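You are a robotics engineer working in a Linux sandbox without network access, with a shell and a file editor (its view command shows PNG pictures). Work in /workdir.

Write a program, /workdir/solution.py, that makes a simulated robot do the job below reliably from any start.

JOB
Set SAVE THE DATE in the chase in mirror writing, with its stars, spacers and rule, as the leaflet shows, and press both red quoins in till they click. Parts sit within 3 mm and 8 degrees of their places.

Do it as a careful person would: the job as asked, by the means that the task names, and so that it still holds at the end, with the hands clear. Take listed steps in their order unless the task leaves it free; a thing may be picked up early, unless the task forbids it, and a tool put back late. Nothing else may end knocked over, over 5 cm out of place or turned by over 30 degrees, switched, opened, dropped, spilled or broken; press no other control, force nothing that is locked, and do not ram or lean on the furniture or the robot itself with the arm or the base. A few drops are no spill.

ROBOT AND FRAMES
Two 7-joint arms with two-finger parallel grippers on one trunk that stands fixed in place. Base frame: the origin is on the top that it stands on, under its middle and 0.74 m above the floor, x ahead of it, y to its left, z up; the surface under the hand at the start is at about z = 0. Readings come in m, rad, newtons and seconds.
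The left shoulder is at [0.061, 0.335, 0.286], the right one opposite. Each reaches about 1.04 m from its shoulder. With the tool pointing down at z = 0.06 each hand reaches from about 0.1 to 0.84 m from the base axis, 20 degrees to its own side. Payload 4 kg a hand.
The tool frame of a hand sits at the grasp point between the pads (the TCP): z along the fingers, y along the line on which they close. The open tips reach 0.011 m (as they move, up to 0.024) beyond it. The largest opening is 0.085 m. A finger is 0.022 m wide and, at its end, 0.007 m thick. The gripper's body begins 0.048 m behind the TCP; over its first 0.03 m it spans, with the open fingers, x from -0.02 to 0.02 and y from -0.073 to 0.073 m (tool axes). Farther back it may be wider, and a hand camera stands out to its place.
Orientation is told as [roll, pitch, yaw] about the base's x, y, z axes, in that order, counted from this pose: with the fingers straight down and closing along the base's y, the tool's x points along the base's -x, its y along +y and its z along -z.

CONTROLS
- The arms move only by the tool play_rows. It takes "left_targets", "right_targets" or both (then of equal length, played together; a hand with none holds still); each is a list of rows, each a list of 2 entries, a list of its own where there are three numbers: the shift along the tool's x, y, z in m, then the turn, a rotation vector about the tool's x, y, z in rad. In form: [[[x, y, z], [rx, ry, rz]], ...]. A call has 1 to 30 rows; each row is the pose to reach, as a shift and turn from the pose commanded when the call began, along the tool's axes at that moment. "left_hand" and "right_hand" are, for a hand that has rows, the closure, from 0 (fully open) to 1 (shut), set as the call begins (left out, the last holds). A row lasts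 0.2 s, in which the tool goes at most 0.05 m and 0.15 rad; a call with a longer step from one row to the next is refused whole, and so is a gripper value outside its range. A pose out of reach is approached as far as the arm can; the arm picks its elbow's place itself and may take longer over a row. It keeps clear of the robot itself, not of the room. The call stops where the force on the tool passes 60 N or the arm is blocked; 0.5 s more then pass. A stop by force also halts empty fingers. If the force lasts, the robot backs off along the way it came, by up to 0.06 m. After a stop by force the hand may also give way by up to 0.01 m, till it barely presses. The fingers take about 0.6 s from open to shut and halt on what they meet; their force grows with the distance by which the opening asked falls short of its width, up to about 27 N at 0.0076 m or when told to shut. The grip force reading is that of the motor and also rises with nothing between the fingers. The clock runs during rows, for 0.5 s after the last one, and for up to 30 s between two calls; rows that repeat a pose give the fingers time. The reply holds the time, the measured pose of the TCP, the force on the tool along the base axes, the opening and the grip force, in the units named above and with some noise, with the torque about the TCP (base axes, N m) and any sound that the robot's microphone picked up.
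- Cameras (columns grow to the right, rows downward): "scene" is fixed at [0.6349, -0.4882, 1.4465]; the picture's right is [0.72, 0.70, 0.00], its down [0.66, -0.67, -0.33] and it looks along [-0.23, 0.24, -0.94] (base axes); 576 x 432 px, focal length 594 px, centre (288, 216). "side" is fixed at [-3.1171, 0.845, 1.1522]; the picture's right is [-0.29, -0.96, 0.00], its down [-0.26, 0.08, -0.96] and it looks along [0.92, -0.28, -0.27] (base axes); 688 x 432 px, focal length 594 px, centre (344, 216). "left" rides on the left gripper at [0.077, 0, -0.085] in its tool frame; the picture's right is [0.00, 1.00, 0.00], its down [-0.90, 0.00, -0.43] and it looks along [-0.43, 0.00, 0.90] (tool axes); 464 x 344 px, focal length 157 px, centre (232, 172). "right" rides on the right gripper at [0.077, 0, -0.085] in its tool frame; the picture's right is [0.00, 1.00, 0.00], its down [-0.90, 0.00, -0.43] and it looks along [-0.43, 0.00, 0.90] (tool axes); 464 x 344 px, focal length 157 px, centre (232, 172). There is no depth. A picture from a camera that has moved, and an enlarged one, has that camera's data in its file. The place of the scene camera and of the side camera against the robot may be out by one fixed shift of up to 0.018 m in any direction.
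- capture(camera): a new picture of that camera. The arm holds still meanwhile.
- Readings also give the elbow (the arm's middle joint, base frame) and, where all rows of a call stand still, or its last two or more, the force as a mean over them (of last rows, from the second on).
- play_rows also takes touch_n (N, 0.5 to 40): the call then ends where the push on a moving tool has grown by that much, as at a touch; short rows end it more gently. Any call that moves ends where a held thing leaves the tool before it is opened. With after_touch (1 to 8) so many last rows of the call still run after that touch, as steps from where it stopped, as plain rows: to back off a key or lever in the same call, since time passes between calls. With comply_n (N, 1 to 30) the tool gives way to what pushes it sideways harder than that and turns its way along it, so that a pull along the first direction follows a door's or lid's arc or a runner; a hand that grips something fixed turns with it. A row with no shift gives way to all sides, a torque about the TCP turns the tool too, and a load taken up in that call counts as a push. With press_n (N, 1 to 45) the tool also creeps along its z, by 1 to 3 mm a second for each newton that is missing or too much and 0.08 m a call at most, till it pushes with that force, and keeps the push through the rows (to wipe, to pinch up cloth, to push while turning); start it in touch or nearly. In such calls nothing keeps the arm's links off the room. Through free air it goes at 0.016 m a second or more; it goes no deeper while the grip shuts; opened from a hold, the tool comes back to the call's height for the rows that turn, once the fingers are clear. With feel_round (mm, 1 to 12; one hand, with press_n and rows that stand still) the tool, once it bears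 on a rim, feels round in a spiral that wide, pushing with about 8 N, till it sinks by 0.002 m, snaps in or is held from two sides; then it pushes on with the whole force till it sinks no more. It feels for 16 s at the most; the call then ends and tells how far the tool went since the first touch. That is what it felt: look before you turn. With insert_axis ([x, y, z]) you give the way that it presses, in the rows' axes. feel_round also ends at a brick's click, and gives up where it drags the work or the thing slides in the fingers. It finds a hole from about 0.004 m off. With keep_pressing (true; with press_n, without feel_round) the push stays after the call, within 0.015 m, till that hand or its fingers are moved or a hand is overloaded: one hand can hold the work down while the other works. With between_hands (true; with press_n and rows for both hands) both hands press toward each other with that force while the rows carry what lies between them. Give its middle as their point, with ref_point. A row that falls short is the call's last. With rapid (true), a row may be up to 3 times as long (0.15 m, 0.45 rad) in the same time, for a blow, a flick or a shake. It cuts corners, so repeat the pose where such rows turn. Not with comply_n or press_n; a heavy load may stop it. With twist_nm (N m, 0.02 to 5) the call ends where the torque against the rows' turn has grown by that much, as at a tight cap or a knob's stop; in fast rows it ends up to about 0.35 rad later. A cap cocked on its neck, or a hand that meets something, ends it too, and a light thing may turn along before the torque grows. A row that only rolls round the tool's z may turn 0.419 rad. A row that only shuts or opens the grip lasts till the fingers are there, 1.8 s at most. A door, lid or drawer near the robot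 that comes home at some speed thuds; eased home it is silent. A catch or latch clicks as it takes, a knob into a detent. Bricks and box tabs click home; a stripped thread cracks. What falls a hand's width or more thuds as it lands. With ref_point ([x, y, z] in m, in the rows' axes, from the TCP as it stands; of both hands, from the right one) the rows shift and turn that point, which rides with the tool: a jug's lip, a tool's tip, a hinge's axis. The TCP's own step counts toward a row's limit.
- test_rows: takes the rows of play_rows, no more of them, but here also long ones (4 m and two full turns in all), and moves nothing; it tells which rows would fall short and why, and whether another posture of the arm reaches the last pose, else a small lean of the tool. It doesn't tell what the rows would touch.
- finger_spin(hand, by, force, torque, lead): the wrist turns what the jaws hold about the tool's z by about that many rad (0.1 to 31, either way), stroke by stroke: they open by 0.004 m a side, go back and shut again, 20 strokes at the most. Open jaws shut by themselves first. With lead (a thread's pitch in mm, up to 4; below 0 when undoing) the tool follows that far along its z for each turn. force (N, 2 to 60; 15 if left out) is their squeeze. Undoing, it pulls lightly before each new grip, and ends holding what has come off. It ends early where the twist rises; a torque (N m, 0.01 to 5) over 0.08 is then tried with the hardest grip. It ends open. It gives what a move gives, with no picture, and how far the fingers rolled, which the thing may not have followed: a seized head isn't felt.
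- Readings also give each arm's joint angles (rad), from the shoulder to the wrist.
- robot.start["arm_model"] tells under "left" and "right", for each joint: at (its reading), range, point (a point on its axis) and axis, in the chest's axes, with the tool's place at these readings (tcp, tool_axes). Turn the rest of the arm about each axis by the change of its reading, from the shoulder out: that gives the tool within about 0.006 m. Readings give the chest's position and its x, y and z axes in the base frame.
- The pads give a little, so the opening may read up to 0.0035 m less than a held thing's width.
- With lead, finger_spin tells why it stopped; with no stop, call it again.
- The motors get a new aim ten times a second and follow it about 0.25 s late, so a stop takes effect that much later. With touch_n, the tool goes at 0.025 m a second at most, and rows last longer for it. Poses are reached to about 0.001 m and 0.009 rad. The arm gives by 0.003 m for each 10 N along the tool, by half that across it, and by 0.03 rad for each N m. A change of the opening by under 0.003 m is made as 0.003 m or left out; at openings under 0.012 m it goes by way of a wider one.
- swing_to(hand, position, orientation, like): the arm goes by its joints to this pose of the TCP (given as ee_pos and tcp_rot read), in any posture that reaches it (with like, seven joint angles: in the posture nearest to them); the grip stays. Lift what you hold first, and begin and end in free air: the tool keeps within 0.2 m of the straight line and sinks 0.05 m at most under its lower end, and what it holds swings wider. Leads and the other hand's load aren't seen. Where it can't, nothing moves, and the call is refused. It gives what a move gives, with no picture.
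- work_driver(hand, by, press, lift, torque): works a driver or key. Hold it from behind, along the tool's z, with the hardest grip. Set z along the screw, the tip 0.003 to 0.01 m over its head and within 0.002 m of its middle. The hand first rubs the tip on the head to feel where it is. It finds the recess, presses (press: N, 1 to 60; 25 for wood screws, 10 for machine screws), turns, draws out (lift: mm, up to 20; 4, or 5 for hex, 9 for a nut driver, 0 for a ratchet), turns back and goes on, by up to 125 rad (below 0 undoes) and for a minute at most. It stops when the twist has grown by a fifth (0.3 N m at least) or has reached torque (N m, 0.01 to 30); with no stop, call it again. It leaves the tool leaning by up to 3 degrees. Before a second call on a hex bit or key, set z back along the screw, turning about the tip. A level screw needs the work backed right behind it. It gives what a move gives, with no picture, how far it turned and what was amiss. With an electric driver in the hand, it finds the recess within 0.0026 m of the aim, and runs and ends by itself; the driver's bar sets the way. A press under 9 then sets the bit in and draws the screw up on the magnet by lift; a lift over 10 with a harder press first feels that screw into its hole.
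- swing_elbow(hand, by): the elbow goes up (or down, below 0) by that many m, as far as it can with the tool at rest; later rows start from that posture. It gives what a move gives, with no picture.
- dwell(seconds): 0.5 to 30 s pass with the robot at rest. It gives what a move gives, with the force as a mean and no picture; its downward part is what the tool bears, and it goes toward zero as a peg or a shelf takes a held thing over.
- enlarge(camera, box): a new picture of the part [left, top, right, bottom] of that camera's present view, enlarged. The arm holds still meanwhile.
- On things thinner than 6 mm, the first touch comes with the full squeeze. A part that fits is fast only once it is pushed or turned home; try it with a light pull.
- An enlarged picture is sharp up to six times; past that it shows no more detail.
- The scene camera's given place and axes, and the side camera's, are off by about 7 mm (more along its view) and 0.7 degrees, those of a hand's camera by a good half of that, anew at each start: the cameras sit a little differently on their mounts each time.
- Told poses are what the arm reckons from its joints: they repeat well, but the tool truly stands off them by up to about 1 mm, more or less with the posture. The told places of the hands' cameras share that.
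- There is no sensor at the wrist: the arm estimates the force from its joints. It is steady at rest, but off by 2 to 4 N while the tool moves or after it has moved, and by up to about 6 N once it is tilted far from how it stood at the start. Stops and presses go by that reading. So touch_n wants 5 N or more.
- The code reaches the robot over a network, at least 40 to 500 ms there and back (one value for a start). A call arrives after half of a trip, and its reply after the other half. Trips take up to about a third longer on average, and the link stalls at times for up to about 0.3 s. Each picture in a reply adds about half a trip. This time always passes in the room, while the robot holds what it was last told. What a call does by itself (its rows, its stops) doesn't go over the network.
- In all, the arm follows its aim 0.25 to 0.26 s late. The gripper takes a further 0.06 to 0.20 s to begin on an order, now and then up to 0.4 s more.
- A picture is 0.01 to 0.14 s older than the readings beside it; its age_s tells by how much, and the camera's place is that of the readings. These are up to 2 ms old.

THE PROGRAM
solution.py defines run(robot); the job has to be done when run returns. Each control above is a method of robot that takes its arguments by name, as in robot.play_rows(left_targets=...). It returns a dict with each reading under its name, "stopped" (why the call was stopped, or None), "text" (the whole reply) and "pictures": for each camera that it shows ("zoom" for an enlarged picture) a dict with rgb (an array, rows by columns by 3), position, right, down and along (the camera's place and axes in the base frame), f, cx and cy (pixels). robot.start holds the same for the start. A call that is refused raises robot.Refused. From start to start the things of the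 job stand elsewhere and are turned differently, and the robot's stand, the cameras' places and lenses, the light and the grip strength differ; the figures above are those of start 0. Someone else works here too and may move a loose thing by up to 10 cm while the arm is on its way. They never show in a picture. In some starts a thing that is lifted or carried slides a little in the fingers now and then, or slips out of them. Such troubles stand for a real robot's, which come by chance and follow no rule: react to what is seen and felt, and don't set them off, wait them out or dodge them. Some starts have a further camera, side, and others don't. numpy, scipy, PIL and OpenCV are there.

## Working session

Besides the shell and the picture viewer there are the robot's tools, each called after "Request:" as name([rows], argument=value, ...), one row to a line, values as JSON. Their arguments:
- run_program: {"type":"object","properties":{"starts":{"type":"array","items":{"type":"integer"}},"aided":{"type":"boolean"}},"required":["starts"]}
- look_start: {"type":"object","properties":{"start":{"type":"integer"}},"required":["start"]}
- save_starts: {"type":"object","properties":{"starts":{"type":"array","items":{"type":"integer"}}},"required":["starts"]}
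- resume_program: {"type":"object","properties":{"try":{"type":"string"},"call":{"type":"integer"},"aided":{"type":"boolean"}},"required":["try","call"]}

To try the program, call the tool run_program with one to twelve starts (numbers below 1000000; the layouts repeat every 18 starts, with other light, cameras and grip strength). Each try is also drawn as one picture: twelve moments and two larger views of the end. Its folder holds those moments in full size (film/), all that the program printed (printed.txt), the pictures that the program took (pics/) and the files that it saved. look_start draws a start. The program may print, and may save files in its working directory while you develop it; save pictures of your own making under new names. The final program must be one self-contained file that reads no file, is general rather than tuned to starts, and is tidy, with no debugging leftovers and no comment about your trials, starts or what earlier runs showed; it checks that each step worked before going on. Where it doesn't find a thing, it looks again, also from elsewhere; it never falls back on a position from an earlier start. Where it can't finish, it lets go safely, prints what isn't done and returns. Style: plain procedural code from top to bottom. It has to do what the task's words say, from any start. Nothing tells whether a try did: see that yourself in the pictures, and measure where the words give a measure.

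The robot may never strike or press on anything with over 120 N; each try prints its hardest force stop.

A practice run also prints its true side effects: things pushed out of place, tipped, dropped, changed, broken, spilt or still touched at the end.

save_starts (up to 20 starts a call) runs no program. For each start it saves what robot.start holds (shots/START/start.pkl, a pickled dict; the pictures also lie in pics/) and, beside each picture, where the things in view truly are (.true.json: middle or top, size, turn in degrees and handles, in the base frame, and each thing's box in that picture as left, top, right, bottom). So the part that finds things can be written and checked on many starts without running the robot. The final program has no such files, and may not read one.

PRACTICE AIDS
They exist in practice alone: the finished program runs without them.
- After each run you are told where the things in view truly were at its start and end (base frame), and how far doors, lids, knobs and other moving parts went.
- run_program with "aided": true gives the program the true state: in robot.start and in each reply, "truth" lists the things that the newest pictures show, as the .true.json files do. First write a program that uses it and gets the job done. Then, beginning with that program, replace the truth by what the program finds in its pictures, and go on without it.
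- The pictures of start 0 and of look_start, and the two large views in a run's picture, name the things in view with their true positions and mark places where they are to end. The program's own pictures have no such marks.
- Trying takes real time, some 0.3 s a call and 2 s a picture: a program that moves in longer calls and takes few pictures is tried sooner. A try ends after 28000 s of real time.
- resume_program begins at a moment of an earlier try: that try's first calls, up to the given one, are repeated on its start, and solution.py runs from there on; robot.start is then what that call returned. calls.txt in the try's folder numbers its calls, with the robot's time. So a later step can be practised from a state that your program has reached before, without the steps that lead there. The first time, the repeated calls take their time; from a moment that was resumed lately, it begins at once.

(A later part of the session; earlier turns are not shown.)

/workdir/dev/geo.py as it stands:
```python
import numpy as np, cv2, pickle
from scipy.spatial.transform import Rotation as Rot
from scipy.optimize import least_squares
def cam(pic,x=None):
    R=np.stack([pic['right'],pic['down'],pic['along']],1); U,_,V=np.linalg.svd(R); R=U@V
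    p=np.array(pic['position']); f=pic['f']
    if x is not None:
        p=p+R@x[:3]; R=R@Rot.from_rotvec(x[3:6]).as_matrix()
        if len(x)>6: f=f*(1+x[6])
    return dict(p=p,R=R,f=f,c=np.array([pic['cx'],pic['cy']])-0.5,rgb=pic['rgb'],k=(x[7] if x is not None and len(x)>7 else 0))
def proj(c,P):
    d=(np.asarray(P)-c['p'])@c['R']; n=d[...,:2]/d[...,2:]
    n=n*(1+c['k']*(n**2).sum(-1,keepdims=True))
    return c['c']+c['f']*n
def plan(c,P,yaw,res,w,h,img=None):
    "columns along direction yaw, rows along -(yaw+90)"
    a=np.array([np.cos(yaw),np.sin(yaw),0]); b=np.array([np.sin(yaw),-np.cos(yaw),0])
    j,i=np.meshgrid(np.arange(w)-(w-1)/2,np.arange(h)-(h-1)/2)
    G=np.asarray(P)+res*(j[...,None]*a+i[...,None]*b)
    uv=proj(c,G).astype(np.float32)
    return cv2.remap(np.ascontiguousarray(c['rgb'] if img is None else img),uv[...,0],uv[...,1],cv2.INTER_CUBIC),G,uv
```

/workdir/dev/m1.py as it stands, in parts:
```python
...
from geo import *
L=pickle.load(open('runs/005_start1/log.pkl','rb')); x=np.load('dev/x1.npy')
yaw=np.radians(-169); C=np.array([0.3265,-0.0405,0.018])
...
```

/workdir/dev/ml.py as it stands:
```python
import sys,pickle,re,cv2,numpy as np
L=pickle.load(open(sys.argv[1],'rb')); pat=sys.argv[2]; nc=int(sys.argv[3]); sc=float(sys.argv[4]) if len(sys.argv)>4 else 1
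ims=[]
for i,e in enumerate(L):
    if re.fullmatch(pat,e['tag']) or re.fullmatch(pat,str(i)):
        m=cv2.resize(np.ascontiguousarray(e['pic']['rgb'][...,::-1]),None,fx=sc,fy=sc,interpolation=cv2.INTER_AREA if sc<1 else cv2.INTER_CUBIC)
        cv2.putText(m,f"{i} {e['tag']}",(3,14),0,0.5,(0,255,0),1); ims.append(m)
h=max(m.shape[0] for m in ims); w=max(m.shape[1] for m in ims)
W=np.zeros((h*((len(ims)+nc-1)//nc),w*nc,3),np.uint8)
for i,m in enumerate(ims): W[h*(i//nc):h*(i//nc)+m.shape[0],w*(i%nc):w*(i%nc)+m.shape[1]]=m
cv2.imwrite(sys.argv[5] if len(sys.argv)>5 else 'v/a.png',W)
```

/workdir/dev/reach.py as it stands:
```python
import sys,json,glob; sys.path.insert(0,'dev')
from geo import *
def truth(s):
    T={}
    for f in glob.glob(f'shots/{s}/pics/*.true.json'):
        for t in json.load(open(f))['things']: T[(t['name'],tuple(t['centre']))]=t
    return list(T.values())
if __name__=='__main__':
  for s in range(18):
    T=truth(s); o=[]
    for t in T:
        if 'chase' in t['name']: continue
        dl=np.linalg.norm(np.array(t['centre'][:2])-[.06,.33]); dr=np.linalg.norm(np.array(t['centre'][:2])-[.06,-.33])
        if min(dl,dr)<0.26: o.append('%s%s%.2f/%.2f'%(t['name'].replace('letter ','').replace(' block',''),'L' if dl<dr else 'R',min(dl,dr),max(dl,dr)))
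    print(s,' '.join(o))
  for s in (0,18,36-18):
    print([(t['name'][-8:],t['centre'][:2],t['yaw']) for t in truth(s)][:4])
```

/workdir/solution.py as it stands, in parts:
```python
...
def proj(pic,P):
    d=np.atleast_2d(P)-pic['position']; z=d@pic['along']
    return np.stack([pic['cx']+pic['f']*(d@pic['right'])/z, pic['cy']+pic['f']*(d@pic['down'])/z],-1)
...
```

```bash
cd /workdir; head -6 runs/008_start14/printed.txt | cut -c1-260; python3 - <<'E'
import pickle,numpy as np
np.set_printoptions(precision=3,suppress=True,linewidth=150)
for s in (14,1):
  d=pickle.load(open(f'shots/{s}/start.pkl','rb'))
  from scipy.spatial.transform import Rotation as Rot
  for h in ('left','right'):
    m=d['arm_model'][h]; P=np.array(m['point']); A=np.array(m['axis']); q=np.array(m['at']); tcp=np.array(m['tcp']); T=np.array(m['tool_axes']).T
    for i in range(6,-1,-1):
        R=Rot.from_rotvec(-q[i]*A[i]/np.linalg.norm(A[i])).as_matrix()
        P[i+1:]=(P[i+1:]-P[i])@R.T+P[i]; A[i+1:]=A[i+1:]@R.T; tcp=R@(tcp-P[i])+P[i]; T=R@T
    if s==14: print(h,np.c_[P,A],tcp,T,sep='\n')
    else: print(A[:,1:].round(0).ravel(), T.round(0).ravel())
E
python3 dev/ml.py runs/008_start14/log.pkl park 2 1.3
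```

```text
[-1.215, -0.157, -1.072, 1.159, -0.155, 2.053, -3.065] [0.027, 0.266, 0.7009] [0.3058, 0.2809, 0.5359]
[-1.215, -0.155, -1.072, 1.159, -0.154, 2.053, -3.067] [0.0268, 0.267, 0.701] clock: 4.7
left_ee_pos: [0.3059, 0.2812, 0.5358]
left_tcp_rot: [0.0, 0.0, 0.0]
left_wrist_force: [-1
[0.335, -0.066, 0.063, 1.154, 0.003, 2.053, 2.869] [0.036, -0.344, 0.706] [0.3026, -0.2628, 0.5424]
left
[[ 0.06   0.33  -0.128  0.     0.    -1.   ]
 [ 0.06   0.335  0.     0.     1.     0.   ]
 [ 0.06   0.342  0.21  -0.    -0.     1.   ]
 [ 0.06   0.335  0.421 -0.     1.    -0.   ]
 [ 0.06   0.329  0.629 -0.    -0.     1.   ]
 [ 0.06   0.329  0.735 -0.     1.    -0.   ]
 [ 0.06   0.329  0.903 -0.     0.     1.   ]]
[0.06  0.329 1.045]
[[-1.  0. -0.]
 [-0. -1.  0.]
 [-0.  0.  1.]]
right
[[ 0.06  -0.33  -0.128  0.     0.     1.   ]
 [ 0.06  -0.335  0.    -0.     1.     0.   ]
 [ 0.06  -0.342  0.21   0.     0.    -1.   ]
 [ 0.06  -0.335  0.421 -0.     1.    -0.   ]
 [ 0.06  -0.329  0.629  0.     0.    -1.   ]
 [ 0.06  -0.329  0.735  0.     1.     0.   ]
 [ 0.06  -0.329  0.903  0.     0.    -1.   ]]
[ 0.06  -0.329  1.045]
[[-1. -0. -0.]
 [ 0. -1. -0.]
 [-0. -0.  1.]]
[ 0. -1.  1.  0.  0.  1.  1. -0.  0.  1.  1. -0.  0.  1.] [-1.  0.  0. -0. -1.  0.  0.  0.  1.]
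[ 0.  1.  1.  0. -0. -1.  1.  0.  0. -1.  1. -0.  0. -1.] [-1.  0. -0. -0. -1. -0. -0. -0.  1.]
```

View /workdir/v/a.png

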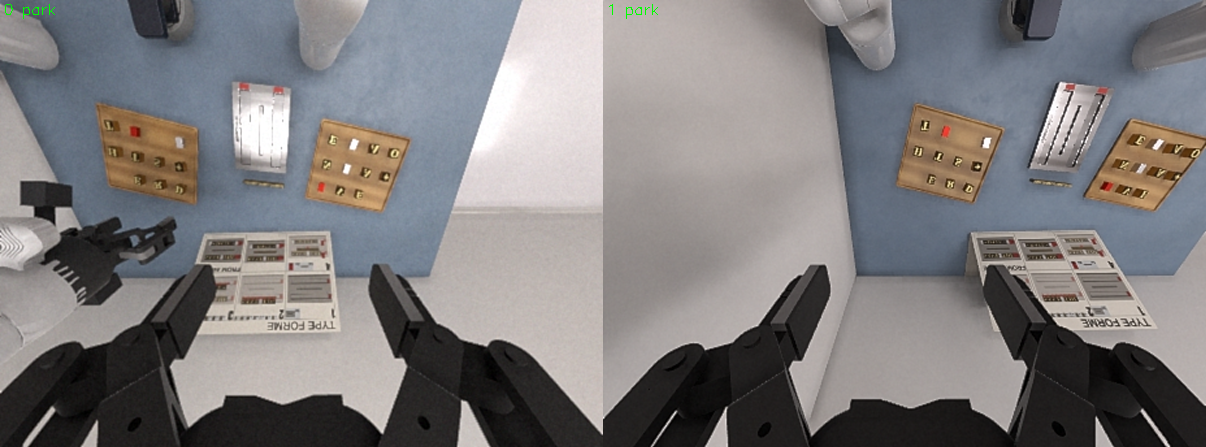

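```bash
cd /workdir; cat > dev/outl.py <<'E'
import pickle,cv2,numpy as np,textwrap
G=pickle.load(open('dev/glyphs.pkl','rb'))
pick=dict(S='005S',A='006A2',V='006V',E='006E2',T='005T',H='005H',D='005D',star='006star',R='005R',N='006N',O='006O')
ims=[]; txt=''
for n,k in pick.items():
    im,w=G[k]; g=cv2.GaussianBlur(im[...,1].astype(np.float32),(0,0),1.2)
    X,Y=np.meshgrid((np.arange(560)-279.5)*0.05,-(np.arange(560)-279.5)*0.05); inside=(abs(X)<w/2-.3)&(abs(Y)<12)
    lo,hi=np.percentile(g[inside],[20,95]); m=((g>lo+(hi-lo)*0.52)&inside).astype(np.uint8)
    cs,hier=cv2.findContours(m,cv2.RETR_CCOMP,cv2.CHAIN_APPROX_NONE); polys=[]; sc=1.004 if k[:3]=='005' else 1
    for c in cs:
        if cv2.contourArea(c)<400: continue
        a=cv2.approxPolyDP(c,2.6 if n not in 'RNO' else 4.5,True)[:,0]
        p=np.round(np.c_[a[:,0]-279.5,279.5-a[:,1]]*0.5*sc).astype(int); polys.append(p)
    area=lambda p:0.5*np.sum(p[:,0]*np.roll(p[:,1],-1)-p[:,1]*np.roll(p[:,0],-1))
    polys.sort(key=lambda p:-abs(area(p))); polys=[p if (area(p)>0)==(i==0) else p[::-1] for i,p in enumerate(polys)]
    s=' / '.join(' '.join(f'{x},{y}' for x,y in p) for p in polys)
    L=textwrap.wrap(s,92); txt+=f'    "{n}": '+('\n'+' '*(8+len(n))).join(f'"{l} "' if i<len(L)-1 else f'"{l}"' for i,l in enumerate(L))+',\n'
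    v=im[...,::-1].copy(); cv2.polylines(v,[np.c_[p[:,0]*2+279.5,279.5-p[:,1]*2].round().astype(np.int32) for p in polys],True,(0,0,255),2); ims.append(cv2.resize(v,(250,250),interpolation=cv2.INTER_AREA))
ims.append(ims[0]*0); cv2.imwrite('v/a.png',np.vstack([np.hstack(ims[:6]),np.hstack(ims[6:])])); open('dev/glyphs.txt','w').write(txt); print(len(txt), txt.count('\n'))
E
python3 dev/outl.py
cat > dev/m3.py <<'E'
import sys; sys.path.insert(0,'dev')
from geo import *
from scipy.ndimage import map_coordinates,gaussian_filter1d
L=pickle.load(open('runs/005_start1/log.pkl','rb')); x=np.load('dev/x1.npy')
yaw=np.radians(-169.38); C=np.array([0.3252,-0.0408,0.018])
ex,ey=np.array([np.cos(yaw),np.sin(yaw),0]),np.array([-np.sin(yaw),np.cos(yaw),0])
for grp in (range(39,46),range(46,53),range(53,60)):
  out={}
  for i in grp:
    c=cam(L[i]['pic'],x); rgb=c['rgb'].astype(float)
    def edge(name,sig,p,n,sgn):
        t=np.array([-n[1],n[0]]); o=np.arange(-1.6,1.6,.02); q=np.array(p)+o[None,:,None]*np.array(n)+np.linspace(-4,4,17)[:,None,None]*t
        uv=proj(c,C+(q[...,:1]*ex+q[...,1:]*ey)/1000)
        if uv.min()<2 or uv[...,0].max()>461 or uv[...,1].max()>341: return
        pr=gaussian_filter1d(map_coordinates(sig,[uv[...,1],uv[...,0]],order=1).mean(0),8,order=1)*sgn
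        if pr.max()>0.4 and L[i]['tag']!='chase': out.setdefault(name,[]).append(abs(np.dot(p,n))+o[pr.argmax()])
    tint=rgb[...,2]-rgb[...,0]; red=rgb[...,0]-rgb[...,1]
    for a in (-1,1):
        for b in (-1,1):
            edge(f'end{a}',tint,(a*104.8,b*62),(a,0),1); edge(f'side{b}@{a}',tint,(a*88,b*72),(0,b),1)
        edge('red_out',red,(-103,a*42),(-1,0),-1); edge('red_in',red,(-91.7,a*42),(-1,0),1)
        edge(f'red{a}o',red,(-97,a*54),(0,a),-1); edge(f'red{a}i',red,(-97,a*30),(0,a),1)
  print({k:round(np.mean(v),2).item() for k,v in sorted(out.items())})
E
python3 dev/m3.py
```

```text
2637 29
{'end-1': 104.26, 'red-1i': 30.26, 'red-1o': 54.2, 'red1i': 29.56, 'red1o': 53.48, 'red_in': 91.97, 'red_out': 103.23, 'side-1@-1': 71.62, 'side1@-1': 70.94}
{'end-1': 104.04, 'end1': 103.86, 'red-1i': 30.7, 'red-1o': 54.6, 'red1i': 29.22, 'red1o': 53.18, 'red_in': 91.59, 'red_out': 102.91}
{'end1': 103.78, 'side-1@1': 71.68, 'side1@1': 70.78}
```

View /workdir/v/a.png

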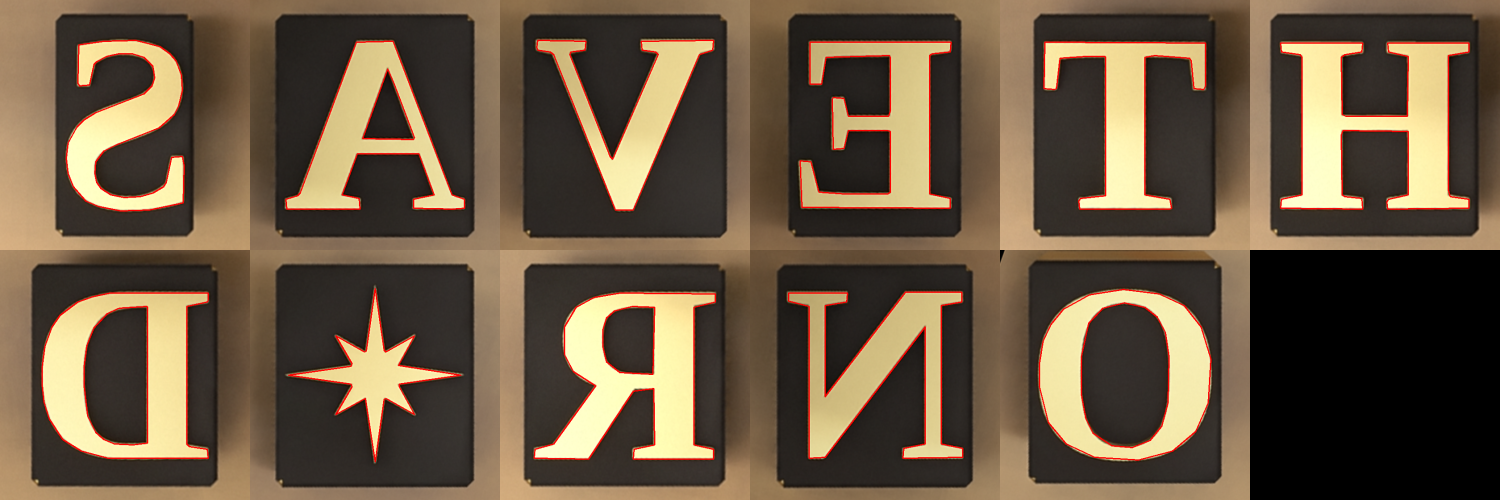

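```bash
cd /workdir; mkdir -p src; cat > src/a_head.py <<'E'
"""Sets SAVE THE DATE in the chase, lays the rule and presses both quoins in.

Lengths are in metres and poses are 4 x 4 matrices. The frame of a part lies in the middle of
the top of its body, with x along the row, y toward the head of the letter and z up. The frame
of the chase lies in the middle of its top, with the red marks toward -x.
"""
from functools import lru_cache
from types import SimpleNamespace

import cv2
import numpy as np
from scipy import ndimage
from scipy.optimize import least_squares
from scipy.spatial.transform import Rotation

# The forme as the leaflet shows it: each row from its closed end to its red mark.
ROWS = ((0.042, ("S", "A", "V", "E", "spacer", "T", "H", "E")),
        (-0.042, ("spacer", "star", "D", "A", "T", "E", "star", "spacer")))

WIDTH = {"S": 0.0158, "A": 0.0227, "V": 0.0232, "E": 0.0197, "T": 0.0208, "H": 0.0238,
         "D": 0.0213, "R": 0.0230, "N": 0.0223, "O": 0.0221, "star": 0.0226,
         "spacer": 0.0160, "quoin": 0.0160, "rule": 0.1200}
DEPTH = dict.fromkeys(WIDTH, 0.0254) | {"rule": 0.0080}
BODY = 0.0205
RELIEF = 0.0025
SYMMETRIC = ("H", "N", "O", "star", "spacer", "quoin", "rule")

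# Outlines of the raised faces as seen from above, in tenths of a millimetre.
GLYPHS = {
@@GLYPHS@@    "rule": "-585,8 585,8 585,28 -585,28 / -585,-28 585,-28 585,-8 -585,-8",
}

CHASE_SIZE = (0.2080, 0.1426)
CHASE_TOP = 0.018
CHANNEL_FLOOR = 0.008
CHANNEL_END = 0.0898
RED_MARK = (-0.0973, 0.0113, 0.0239)
TRAY_FLOOR = 0.005
TABLE_COLOUR = np.array([0.68, 0.82, 1.0])

# The robot.
SIDE = {"left": 1, "right": -1}
SHOULDER = {hand: np.array([0.06, 0.33 * side, 0.286]) for hand, side in SIDE.items()}
UPPER_ARM, FOREARM, WRIST_TO_TCP = 0.421, 0.3145, 0.3095
TIP = 0.0243
PAD = 0.011
FULL_OPENING = 0.085
DOWN = np.diag([-1.0, 1.0, -1.0])


class Stuck(Exception):
    """The job cannot go on."""


# ---------------------------------------------------------------------------------- geometry

def pose(position=(0, 0, 0), yaw=0.0, pitch=0.0, roll=0.0):
    matrix = np.eye(4)
    matrix[:3, :3] = Rotation.from_euler("xyz", [roll, pitch, yaw]).as_matrix()
    matrix[:3, 3] = position
    return matrix


def tool_pose(position, yaw=0.0, pitch=0.0, roll=0.0):
    matrix = pose(position, yaw, pitch, roll)
    matrix[:3, :3] = matrix[:3, :3] @ DOWN
    return matrix


def twisted(matrix, change):
    """The pose after a shift and a rotation vector, both along its own axes."""
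    step = np.eye(4)
    step[:3, :3] = cv2.Rodrigues(np.array(change[3:6], float))[0]
    step[:3, 3] = change[:3]
    return matrix @ step


def raised(matrix, height):
    return pose((0, 0, height)) @ matrix


def apply(matrix, points):
    return np.asarray(points) @ matrix[:3, :3].T + matrix[:3, 3]


def heading(matrix):
    return np.arctan2(matrix[1, 0], matrix[0, 0])


def wrap(angle):
    return (angle + np.pi) % (2 * np.pi) - np.pi


def apart(a, b):
    """The distance of two poses over the table."""
    return np.linalg.norm(a[:2, 3] - b[:2, 3])


def rectangle(width, depth, x=0.0, y=0.0):
    return np.array([[-1, -1], [1, -1], [1, 1], [-1, 1]]) * [width / 2, depth / 2] + [x, y]


def disc(radius):
    return cv2.getStructuringElement(cv2.MORPH_ELLIPSE, (2 * radius + 1, 2 * radius + 1))


E
cat > src/b_see.py <<'E'
# ---------------------------------------------------------------------------------- pictures

def make_view(picture, mount, gains):
    """A picture with the pose of its camera, corrected by mount, and its colours balanced."""
    u, _, v = np.linalg.svd(np.stack([picture[k] for k in ("right", "down", "along")], axis=1))
    told = np.eye(4)
    told[:3, :3], told[:3, 3] = u @ v, picture["position"]
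    return SimpleNamespace(told=told, pose=told @ mount, f=picture["f"], shades={},
                           centre=np.array([picture["cx"], picture["cy"]]) - 0.5,
                           rgb=(picture["rgb"] * gains).astype(np.float32))


def project(view, points):
    local = (np.asarray(points) - view.pose[:3, 3]) @ view.pose[:3, :3]
    return view.centre + view.f * local[..., :2] / np.maximum(local[..., 2:], 1e-3)


def sample(image, pixels, outside=np.nan):
    pixels = np.clip(pixels, -10, 5000).astype(np.float32)
    return cv2.remap(image, pixels[..., 0], pixels[..., 1], cv2.INTER_LINEAR,
                     borderMode=cv2.BORDER_CONSTANT, borderValue=(outside,) * 3)


def grid(frame, columns, rows, pitch):
    """The points of a plan about a frame: columns go along its x, rows against its y."""
    j, i = np.meshgrid(np.arange(columns) - (columns - 1) / 2, np.arange(rows) - (rows - 1) / 2)
    return apply(frame, np.stack([j, -i, 0 * j], axis=-1) * pitch)


def shade_of(rgb, name):
    """A grey picture in which the named surface is brighter than what surrounds it."""
    r, g, b = np.moveaxis(rgb, -1, 0)
    if name == "gold":
        return g * g / 255
    if name == "face":
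        return -16 * np.sqrt(r)
    if name == "spacer":
        return np.minimum(r, b) - 0.5 * np.abs(r - b)
    if name == "quoin":
        return np.maximum(r - 1.5 * g, 0)
    if name == "mark":
        return r - g
    return -2 * np.abs(b - r)


def shade(view, name):
    if name not in view.shades:
        view.shades[name] = cv2.GaussianBlur(shade_of(view.rgb, name), (0, 0), 0.7)
    return view.shades[name]


def surfaces(rgb):
    """Masks of what has the colour of the table, of wood and of bare metal."""
    r, g, b = np.moveaxis(rgb, -1, 0)
    blue = (b - r) / (b + r + 1)
    wood = (blue < -0.18) & (g > 0.55 * r) & (g < 0.87 * r)
    return (blue > 0.1) & (b > 30), wood, np.abs(blue) < 0.08


def colour_gains(view):
    """The gains that give the table its true colour."""
    points = grid(pose((0.3, 0, 0)), 50, 100, 0.008)
    colours = sample(view.rgb, project(view, points)).reshape(-1, 3)
    colours = colours[colours.min(axis=1) > 40]
    blue = colours[:, 2] / colours[:, 0]
    gains = TABLE_COLOUR / np.median(colours[blue > np.percentile(blue, 70)], axis=0)
    return gains / gains.mean()


# ------------------------------------------------------------------------------ edge fitting

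def glyph(kind):
    return [np.array([corner.split(",") for corner in loop.split()], float) / 1e4
            for loop in GLYPHS[kind].split("/")]


def edges(name, loops, z, spacing):
    """Points with their tangents along outlines that have the named surface on their left."""
    points, tangents = [], []
    for loop in loops:
        for a, b in zip(loop, np.roll(loop, -1, axis=0)):
            length = np.linalg.norm(b - a)
            count = max(int(length / spacing), int(length > 0.0012))
            for share in (np.arange(count) + 1) / (count + 1):
                points.append([*(a + share * (b - a)), z])
                tangents.append([*((b - a) / length), 0])
    return name, np.array(points), np.array(tangents)


@lru_cache(None)
def outline(kind):
    if kind == "chase":
        marks = [rectangle(*RED_MARK[1:], RED_MARK[0], y) for y, _ in ROWS]
        return [edges("metal", [rectangle(*CHASE_SIZE)], 0, 0.002), edges("mark", marks, 0, 0.002)]
    if kind == "rule":
        ends = [np.array([loop[k], loop[k + 1]]) for loop in glyph(kind) for k in (1, -1)]
        name, points, tangents = edges("gold", ends, RELIEF, 0.0003)
        outward = points[:, 0] * tangents[:, 1] > 0
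        return [edges("gold", glyph(kind), RELIEF, 0.003), (name, points[outward], tangents[outward])]
    if kind in GLYPHS:
        face = rectangle(WIDTH[kind], DEPTH[kind])
        return [edges("gold", glyph(kind), RELIEF, 0.0008), edges("face", [face], 0, 0.002)]
    return [edges(kind, [rectangle(WIDTH[kind] - 0.0004, DEPTH[kind] - 0.0004)], 0, 0.0008)]


def match_edges(view, kind, place, reach):
    """For each point of the outline in view, the best edge within reach of it in the picture."""
    found = []
    steps = np.linspace(-1, 1, 41)
    for name, points, tangents in outline(kind):
        world = apply(place, points)
        pixels = project(view, world)
        along = project(view, apply(place, points + 1e-4 * tangents)) - pixels
        normals = np.stack([-along[:, 1], along[:, 0]], axis=1)
        normals /= np.linalg.norm(normals, axis=1, keepdims=True) + 1e-12
        scale = np.linalg.norm(world - view.pose[:3, 3], axis=1) / view.f
        span = np.maximum(reach / scale, 1.5)
        line = pixels[:, None] + (span[:, None] * steps)[..., None] * normals[:, None]
        fall = (sample(shade(view, name), line - 0.6 * normals[:, None])
                - sample(shade(view, name), line + 0.6 * normals[:, None]))
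        seen = np.isfinite(fall).all(axis=1)
        fall = np.nan_to_num(fall)
        best = np.argmax(fall * (1 - 0.4 * steps ** 2), axis=1)
        rows = np.arange(len(best))
        strength = fall[rows, best]
        near = np.abs(steps - steps[best, None]) * span[:, None] < 1.0
        weight = np.maximum(fall - 0.6 * strength[:, None], 0) * near + 1e-9
        offset = span * (weight @ steps) / weight.sum(axis=1)
        typical = np.percentile(strength[seen], 75) if seen.any() else 0
        good = (strength > max(5, 0.2 * typical)) & (best > 0) & (best < len(steps) - 1)
        found.append([x[seen] for x in (points, pixels + offset[:, None] * normals, normals, scale, good)])
    return [np.concatenate(column) for column in zip(*found)]


def fit(view, kind, place, free=(0, 1, 5), reaches=(0.002, 0.001, 0.0007)):
    """Moves a pose along the free ones of its six axes till its outline lies on the picture's
    edges. Gives the pose and the share of the whole outline that was found there."""
    total = sum(len(points) for _, points, _ in outline(kind))
    axes = np.eye(6)[list(free)]
    for reach in reaches:
        points, targets, normals, scale, good = match_edges(view, kind, place, reach)
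        if good.sum() < 12:
            return place, 0.0

        def misses(trial):
            return ((project(view, apply(trial, points)) - targets) * normals).sum(axis=1) * scale

        for _ in range(4):
            miss = misses(place)
            slopes = np.stack([(misses(twisted(place, 1e-5 * a)) - miss) / 1e-5 for a in axes], axis=1)
            weighted = slopes.T * good / (1 + (miss / (0.25 * reach)) ** 2)
            damping = np.diag(np.where(np.array(free) < 3, 1e-2, 1e-6))
            place = twisted(place, -np.linalg.solve(weighted @ slopes + damping, weighted @ miss) @ axes)
    close = np.abs(misses(place)) < np.maximum(0.0003, 0.5 * scale)
    return place, (good & close).sum() / total


# ---------------------------------------------------------------------------- finding things

PLAN_PITCH = 0.0008
PATCH = 43


@lru_cache(None)
def templates(name):
    """Plan views of the tops of the parts with the named surface, in steps of five degrees."""
    kinds = [k for k in GLYPHS if k != "rule"] if name == "gold" else [name]
    labels, values, masks = [], [], []

    def drawn(loops, yaw):
        canvas = np.zeros((4 * PATCH, 4 * PATCH), np.float32)
        turned = [loop @ pose(yaw=yaw)[:2, :2].T * [1, -1] for loop in loops]
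        corners = [np.round(16 * (4 * loop / PLAN_PITCH + 2 * PATCH - 0.5)) for loop in turned]
        cv2.fillPoly(canvas, [loop.astype(np.int32) for loop in corners], 1.0, shift=4)
        return cv2.resize(canvas, (PATCH, PATCH), interpolation=cv2.INTER_AREA)

    for kind in kinds:
        rim = 0.0 if kind in GLYPHS else 0.006
        loops = glyph(kind) if kind in GLYPHS else [rectangle(WIDTH[kind], DEPTH[kind])]
        for yaw in np.radians(np.arange(0, 180 if kind in SYMMETRIC else 360, 5)):
            mask = drawn([rectangle(WIDTH[kind] + rim, DEPTH[kind] + rim)], yaw).ravel() > 0.9
            value = cv2.GaussianBlur(drawn(loops, yaw), (0, 0), 0.7).ravel()
            value = (value - value[mask].mean()) * mask
            labels.append((kind, yaw))
            values.append(value / np.linalg.norm(value))
            masks.append(mask)
    return labels, np.array(values, np.float32), np.array(masks, np.float32)


def recognise(view, name, point):
    """The part with the named surface whose top best matches the picture near a point."""
    labels, values, masks = templates(name)
    slack = 7
    points = grid(pose(point), PATCH + 2 * slack, PATCH + 2 * slack, PLAN_PITCH)
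    plan = sample(shade(view, name), project(view, points), 0)
    windows = np.lib.stride_tricks.sliding_window_view(plan - plan.mean(), (PATCH, PATCH))
    windows = windows.reshape(-1, PATCH * PATCH)
    spread = (windows ** 2) @ masks.T - (windows @ masks.T) ** 2 / masks.sum(axis=1)
    scores = windows @ values.T / np.sqrt(np.maximum(spread, 0) + 9 * masks.sum(axis=1))
    window, best = np.unravel_index(np.argmax(scores), scores.shape)
    i, j = divmod(window, 2 * slack + 1)
    kind, yaw = labels[best]
    middle = points[i + PATCH // 2, j + PATCH // 2] - [0, 0, RELIEF * (kind in GLYPHS)]
    return kind, pose(middle, yaw), scores.max()


def ground_under(view, point, chase):
    """The height of the tray, table or chase that a part seen at this point stands on."""
    if chase is not None:
        local = apply(np.linalg.inv(chase), point)
        if np.all(np.abs(local[:2]) < np.array(CHASE_SIZE) / 2):
            sunk = abs(abs(local[1]) - ROWS[0][0]) < 0.008 and abs(local[0]) < CHANNEL_END
            return CHANNEL_FLOOR if sunk else CHASE_TOP
    turns = np.linspace(0, 2 * np.pi, 48, endpoint=False)
    ring = np.stack([np.cos(turns), np.sin(turns), 0 * turns], axis=1)
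    around = np.array([[point[0], point[1], 0.012] + radius * ring for radius in (0.024, 0.030)])
    table, wood, _ = surfaces(sample(view.rgb, project(view, around)))
    if (table | wood).mean() < 0.25:
        return None
    return TRAY_FLOOR if wood.sum() > 1.3 * table.sum() else 0.0


def at_height(view, point, z):
    """The point at height z on the same line of sight."""
    eye = view.pose[:3, 3]
    return eye + (point - eye) * (z - eye[2]) / (point[2] - eye[2])


def find_blocks(view, middle, radius, chase=None):
    """All upright letters, stars, spacers and quoins within a square about the middle."""
    size = 2 * int(radius / PLAN_PITCH) + PATCH
    points = grid(pose((middle[0], middle[1], TRAY_FLOOR + BODY)), size, size, PLAN_PITCH)
    plan = sample(cv2.GaussianBlur(view.rgb, (0, 0), 0.7), project(view, points))
    if np.isnan(plan).all():
        return []
    r, g, b = np.moveaxis(plan, -1, 0)
    level = np.nanmedian(np.maximum(r, b))
    dark = (np.maximum(r, b) < 0.5 * level) & (b > 0.65 * r)
    tops = {"gold": cv2.morphologyEx(dark.astype(np.uint8), cv2.MORPH_CLOSE, disc(6)),
            "spacer": (np.abs(b - r) < 0.09 * (b + r)) & (b > 0.5 * level),
            "quoin": (r > 2 * g) & (r > 2 * b) & (r > 0.3 * level)}
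    blocks = []
    for name, top in tops.items():
        inside = cv2.distanceTransform(np.pad(top.astype(np.uint8), 1), cv2.DIST_L2, 5)[1:-1, 1:-1]
        smooth = cv2.GaussianBlur(inside * (np.nan_to_num(r) / level if name == "quoin" else 1), (0, 0), 3)
        peaks = (smooth == ndimage.maximum_filter(smooth, 21)) & (inside > 5) & (inside < 22)
        for point in points[peaks]:
            ground = ground_under(view, point, chase)
            if ground is None:
                continue
            seen = at_height(view, point, ground + BODY + RELIEF * (name == "gold"))
            kind, place, likeness = recognise(view, name, seen)
            if likeness < 0.6:
                continue
            turns = (0, np.pi / 2) if kind == "star" else (0, np.pi) if kind == "S" else (0,)
            place, support = max((fit(view, kind, place @ pose(yaw=turn)) for turn in turns),
                                 key=lambda result: result[1])
            if support > 0.55:
                blocks.append(SimpleNamespace(kind=kind, pose=place, score=likeness + support))
    blocks.sort(key=lambda block: -block.score)
    return [a for k, a in enumerate(blocks) if all(apart(a.pose, b.pose) > 0.013 for b in blocks[:k])]


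MAP_PITCH = 0.004
MAP_FRAME = pose((0.34, 0, 0))
MAP_POINTS = grid(MAP_FRAME, 221, 381, MAP_PITCH)


def map_view(view, z):
    return sample(view.rgb, project(view, MAP_POINTS + [0, 0, z]))


def find_trays(view):
    table, wood, _ = surfaces(map_view(view, TRAY_FLOOR))
    wood = cv2.morphologyEx(wood.astype(np.uint8), cv2.MORPH_OPEN, disc(1))
    labels, count = ndimage.label(ndimage.binary_fill_holes(cv2.morphologyEx(wood, cv2.MORPH_CLOSE, disc(3))))
    trays = []
    for patch in (labels == k + 1 for k in range(count)):
        border = cv2.dilate(patch.astype(np.uint8), disc(5)).astype(bool) & ~patch
        if patch.sum() * MAP_PITCH ** 2 > 0.015 and table[border].mean() > 0.3:
            trays.append(MAP_POINTS[patch].mean(axis=0))
    return trays


def find_chase(view):
    """The pose of the chase from a view of most of it, or None."""
    plan = map_view(view, CHASE_TOP)
    table, wood, metal = surfaces(plan)
    evidence = metal.astype(np.float32) - (table | wood)
    redness = np.nan_to_num(np.clip((plan[..., 0] - plan[..., 1]) / (plan[..., 0] + 1) - 0.3, 0, 0.2)) * 5
    local = grid(np.eye(4), 81, 81, MAP_PITCH)
    guesses = []
    for yaw in np.radians(np.arange(0, 360, 4)):
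        x, y, _ = np.moveaxis(apply(pose(yaw=-yaw), local), -1, 0)
        beyond = np.maximum(np.abs(x) - CHASE_SIZE[0] / 2, np.abs(y) - CHASE_SIZE[1] / 2)
        body, border = (beyond < 0) & (beyond > -0.016), (beyond > 0) & (beyond < 0.016)
        marks = (np.abs(x - RED_MARK[0]) < 0.006) & (np.abs(np.abs(y) - ROWS[0][0]) < 0.012)
        score = (cv2.filter2D(evidence, -1, body / body.sum() - border / border.sum())
                 + cv2.filter2D(redness.astype(np.float32), -1, 0.6 * marks / marks.sum()))
        guesses.append((score.max(), yaw, MAP_POINTS.reshape(-1, 3)[np.argmax(score)]))
    score, yaw, middle = max(guesses, key=lambda guess: guess[0])
    if score < 1.0:
        return None
    place, _ = fit(view, "chase", pose(middle + [0, 0, CHASE_TOP], yaw), reaches=(0.008, 0.004, 0.002))
    turned = place @ pose(yaw=np.pi)
    marks = np.array([[[RED_MARK[0], y + side, 0] for y, _ in ROWS] for side in (-0.006, 0, 0.006)])
    red = [np.mean(sample(shade(view, "mark"), project(view, apply(p, marks)), 0)) for p in (place, turned)]
    if abs(red[0] - red[1]) < 15:
        return None
    return place if red[0] > red[1] else turned


def find_rule(view, middle=(0.32, 0.0), size=(0.6, 1.3)):
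    """The rough pose of the rule: the brass bar that has the blue table on both sides."""
    pitch = 0.002
    points = grid(pose((*middle, BODY + RELIEF)), int(size[0] / pitch), int(size[1] / pitch), pitch)
    plan = sample(view.rgb, project(view, points))
    r, g, b = np.moveaxis(plan, -1, 0)
    table, wood, _ = surfaces(plan)
    trays = cv2.morphologyEx(wood.astype(np.uint8), cv2.MORPH_CLOSE, disc(9))
    trays = cv2.dilate(cv2.morphologyEx(trays, cv2.MORPH_OPEN, disc(14)), disc(6)) > 0
    brass = (g - b > 0.08 * (g + b)) & (g > 0.7 * r) & ~trays
    labels, count = ndimage.label(cv2.dilate(brass.astype(np.uint8), disc(1)))
    bars = []
    for k in np.flatnonzero(np.bincount(labels[brass], minlength=count + 1) > 60):
        patch = (labels == k) & brass
        spots = points[patch][:, :2]
        centre = np.average(spots, axis=0, weights=g[patch] ** 4)
        axes = np.linalg.svd(spots - spots.mean(axis=0), full_matrices=False)[2]
        length, width = np.ptp(spots @ axes.T, axis=0)
        border = (cv2.dilate(patch.astype(np.uint8), disc(7)) > cv2.dilate(patch.astype(np.uint8), disc(3)))
        if 0.09 < length < 0.15 and width < 0.04 and table[border].mean() > 0.4:
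            bars.append((table[border].mean(), pose((*centre, BODY), np.arctan2(axes[0, 1], axes[0, 0]))))
    return max(bars, key=lambda bar: bar[0])[1] if bars else None


E
cat > dev/build.py <<'E'
import sys,glob
s=''.join(open(f).read() for f in sorted(glob.glob('/workdir/src/[a-z]_*.py'))).replace('@@GLYPHS@@',open('/workdir/dev/glyphs.txt').read())
open('/workdir/dev/sol.py','w').write(s.rstrip()+'\n')
if len(sys.argv)>1:
    extra=''.join(open(f).read() for f in sys.argv[1:] if f!='clean')
    open('/workdir/solution.py','w').write(s.rstrip()+'\n'+extra)
E
python3 dev/build.py; cat > dev/t1.py <<'E'
import sys,pickle,time; sys.path.insert(0,'dev')
from sol import *
from reach import truth
import warnings
for s in range(36):
    d=pickle.load(open(f'shots/{s}/start.pkl','rb')); ch=[t for t in truth(s) if 'chase' in t['name']][0]; o=[]
    for h in ('left','right'):
        v=make_view(d['pictures'][h],np.eye(4),1); gn=colour_gains(v); v=make_view(d['pictures'][h],np.eye(4),gn)
        t=time.time(); c=find_chase(v); t=time.time()-t; ru=find_rule(v); tr=find_trays(v)
        o.append('%s %s %s %d'%(np.round(gn[0]/gn[2],2),'-' if c is None else '%.0fmm %.0fd'%(1000*np.linalg.norm(c[:2,3]-ch['centre'][:2]),np.degrees(wrap(heading(c)-np.radians(ch['yaw'])))),'-' if ru is None else np.round(ru[:2,3],2),len(tr)))
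    print(s,' | '.join(o))
print(t)
E
python3 dev/t1.py 2>&1 | paste - - 
```

```text
0 0.88 4mm 0d [ 0.41 -0.01] 1 | 0.87 5mm -1d [ 0.42 -0.01] 2	1 0.88 8mm -0d [ 0.5  -0.04] 2 | 0.86 6mm 1d [ 0.49 -0.04] 2
2 0.92 9mm -2d [0.45 0.  ] 1 | 0.93 3mm 0d [ 0.44 -0.01] 2	3 0.87 6mm 1d - 1 | 0.86 4mm -0d - 2
4 0.87 2mm 0d [ 0.48 -0.11] 1 | 0.85 5mm 0d [ 0.47 -0.11] 2	5 0.86 7mm -1d [0.45 0.1 ] 1 | 0.76 5mm 0d [0.45 0.09] 2
6 0.85 5mm -0d [0.49 0.15] 1 | 0.92 3mm -0d [0.49 0.15] 2	7 0.91 1mm -0d [0.42 0.08] 1 | 0.83 - [0.43 0.07] 2
8 0.81 - [0.48 0.32] 1 | 0.78 5mm 1d [0.48 0.3 ] 2	9 0.83 - [0.46 0.03] 1 | 0.85 7mm -0d [0.46 0.03] 2
10 0.84 6mm -0d [ 0.48 -0.02] 1 | 0.91 12mm -0d [ 0.48 -0.02] 2	11 0.89 1mm -0d [ 0.22 -0.04] 1 | 0.86 3mm -1d - 1
12 0.78 - - 1 | 0.86 13mm -1d [0.48 0.06] 2	13 0.77 2mm -0d [0.45 0.  ] 2 | 0.81 3mm 1d [ 0.45 -0.01] 1
14 0.86 - [0.38 0.17] 1 | 0.86 7mm 1d [0.38 0.18] 2	15 0.86 - - 1 | 0.92 - [0.42 0.14] 2
16 0.82 - [0.45 0.07] 1 | 0.83 4mm 0d [0.46 0.06] 2	17 0.82 5mm -0d [ 0.48 -0.04] 1 | 0.86 6mm -0d [ 0.48 -0.05] 2
18 0.81 7mm -0d [ 0.41 -0.  ] 1 | 0.86 5mm 2d [ 0.41 -0.  ] 1	19 0.88 8mm -1d [ 0.49 -0.03] 2 | 0.89 3mm 0d [ 0.49 -0.03] 2
20 0.82 - - 1 | 0.83 2mm -0d [ 0.45 -0.  ] 2	21 0.99 5mm 1d - 1 | 0.97 7mm 0d - 2
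22 0.83 - - 1 | 0.86 - [ 0.47 -0.11] 2	23 0.97 7mm -1d [0.45 0.1 ] 1 | 0.97 3mm -0d [0.45 0.1 ] 2
24 0.91 5mm -0d [0.48 0.16] 1 | 0.85 11mm 0d [0.49 0.15] 2	25 0.85 - [0.43 0.09] 1 | 0.79 4mm 0d [0.42 0.07] 2
26 0.98 - [0.49 0.32] 1 | 0.85 4mm 1d [0.48 0.3 ] 2	27 0.89 - [0.46 0.04] 1 | 0.85 6mm 1d [0.46 0.02] 2
28 0.87 2mm -0d [ 0.47 -0.03] 2 | 0.91 3mm -2d [ 0.47 -0.03] 2	29 0.98 2mm 0d [ 0.22 -0.04] 2 | 0.89 7mm 0d [ 0.22 -0.06] 2
30 0.87 10mm 0d [0.5  0.07] 1 | 0.87 6mm 0d [0.49 0.07] 2	31 0.91 5mm 0d [ 0.44 -0.  ] 1 | 0.87 1mm 1d [ 0.45 -0.  ] 2
32 0.88 - [0.38 0.19] 1 | 0.86 9mm 1d [0.39 0.18] 2	33 0.9 - - 1 | 0.85 - [0.41 0.15] 2
34 0.99 - [0.45 0.08] 1 | 0.99 - [0.45 0.06] 2	35 0.79 6mm 1d [ 0.49 -0.05] 1 | 0.92 1mm -0d [ 0.49 -0.05] 2
0.7198703289031982	
```

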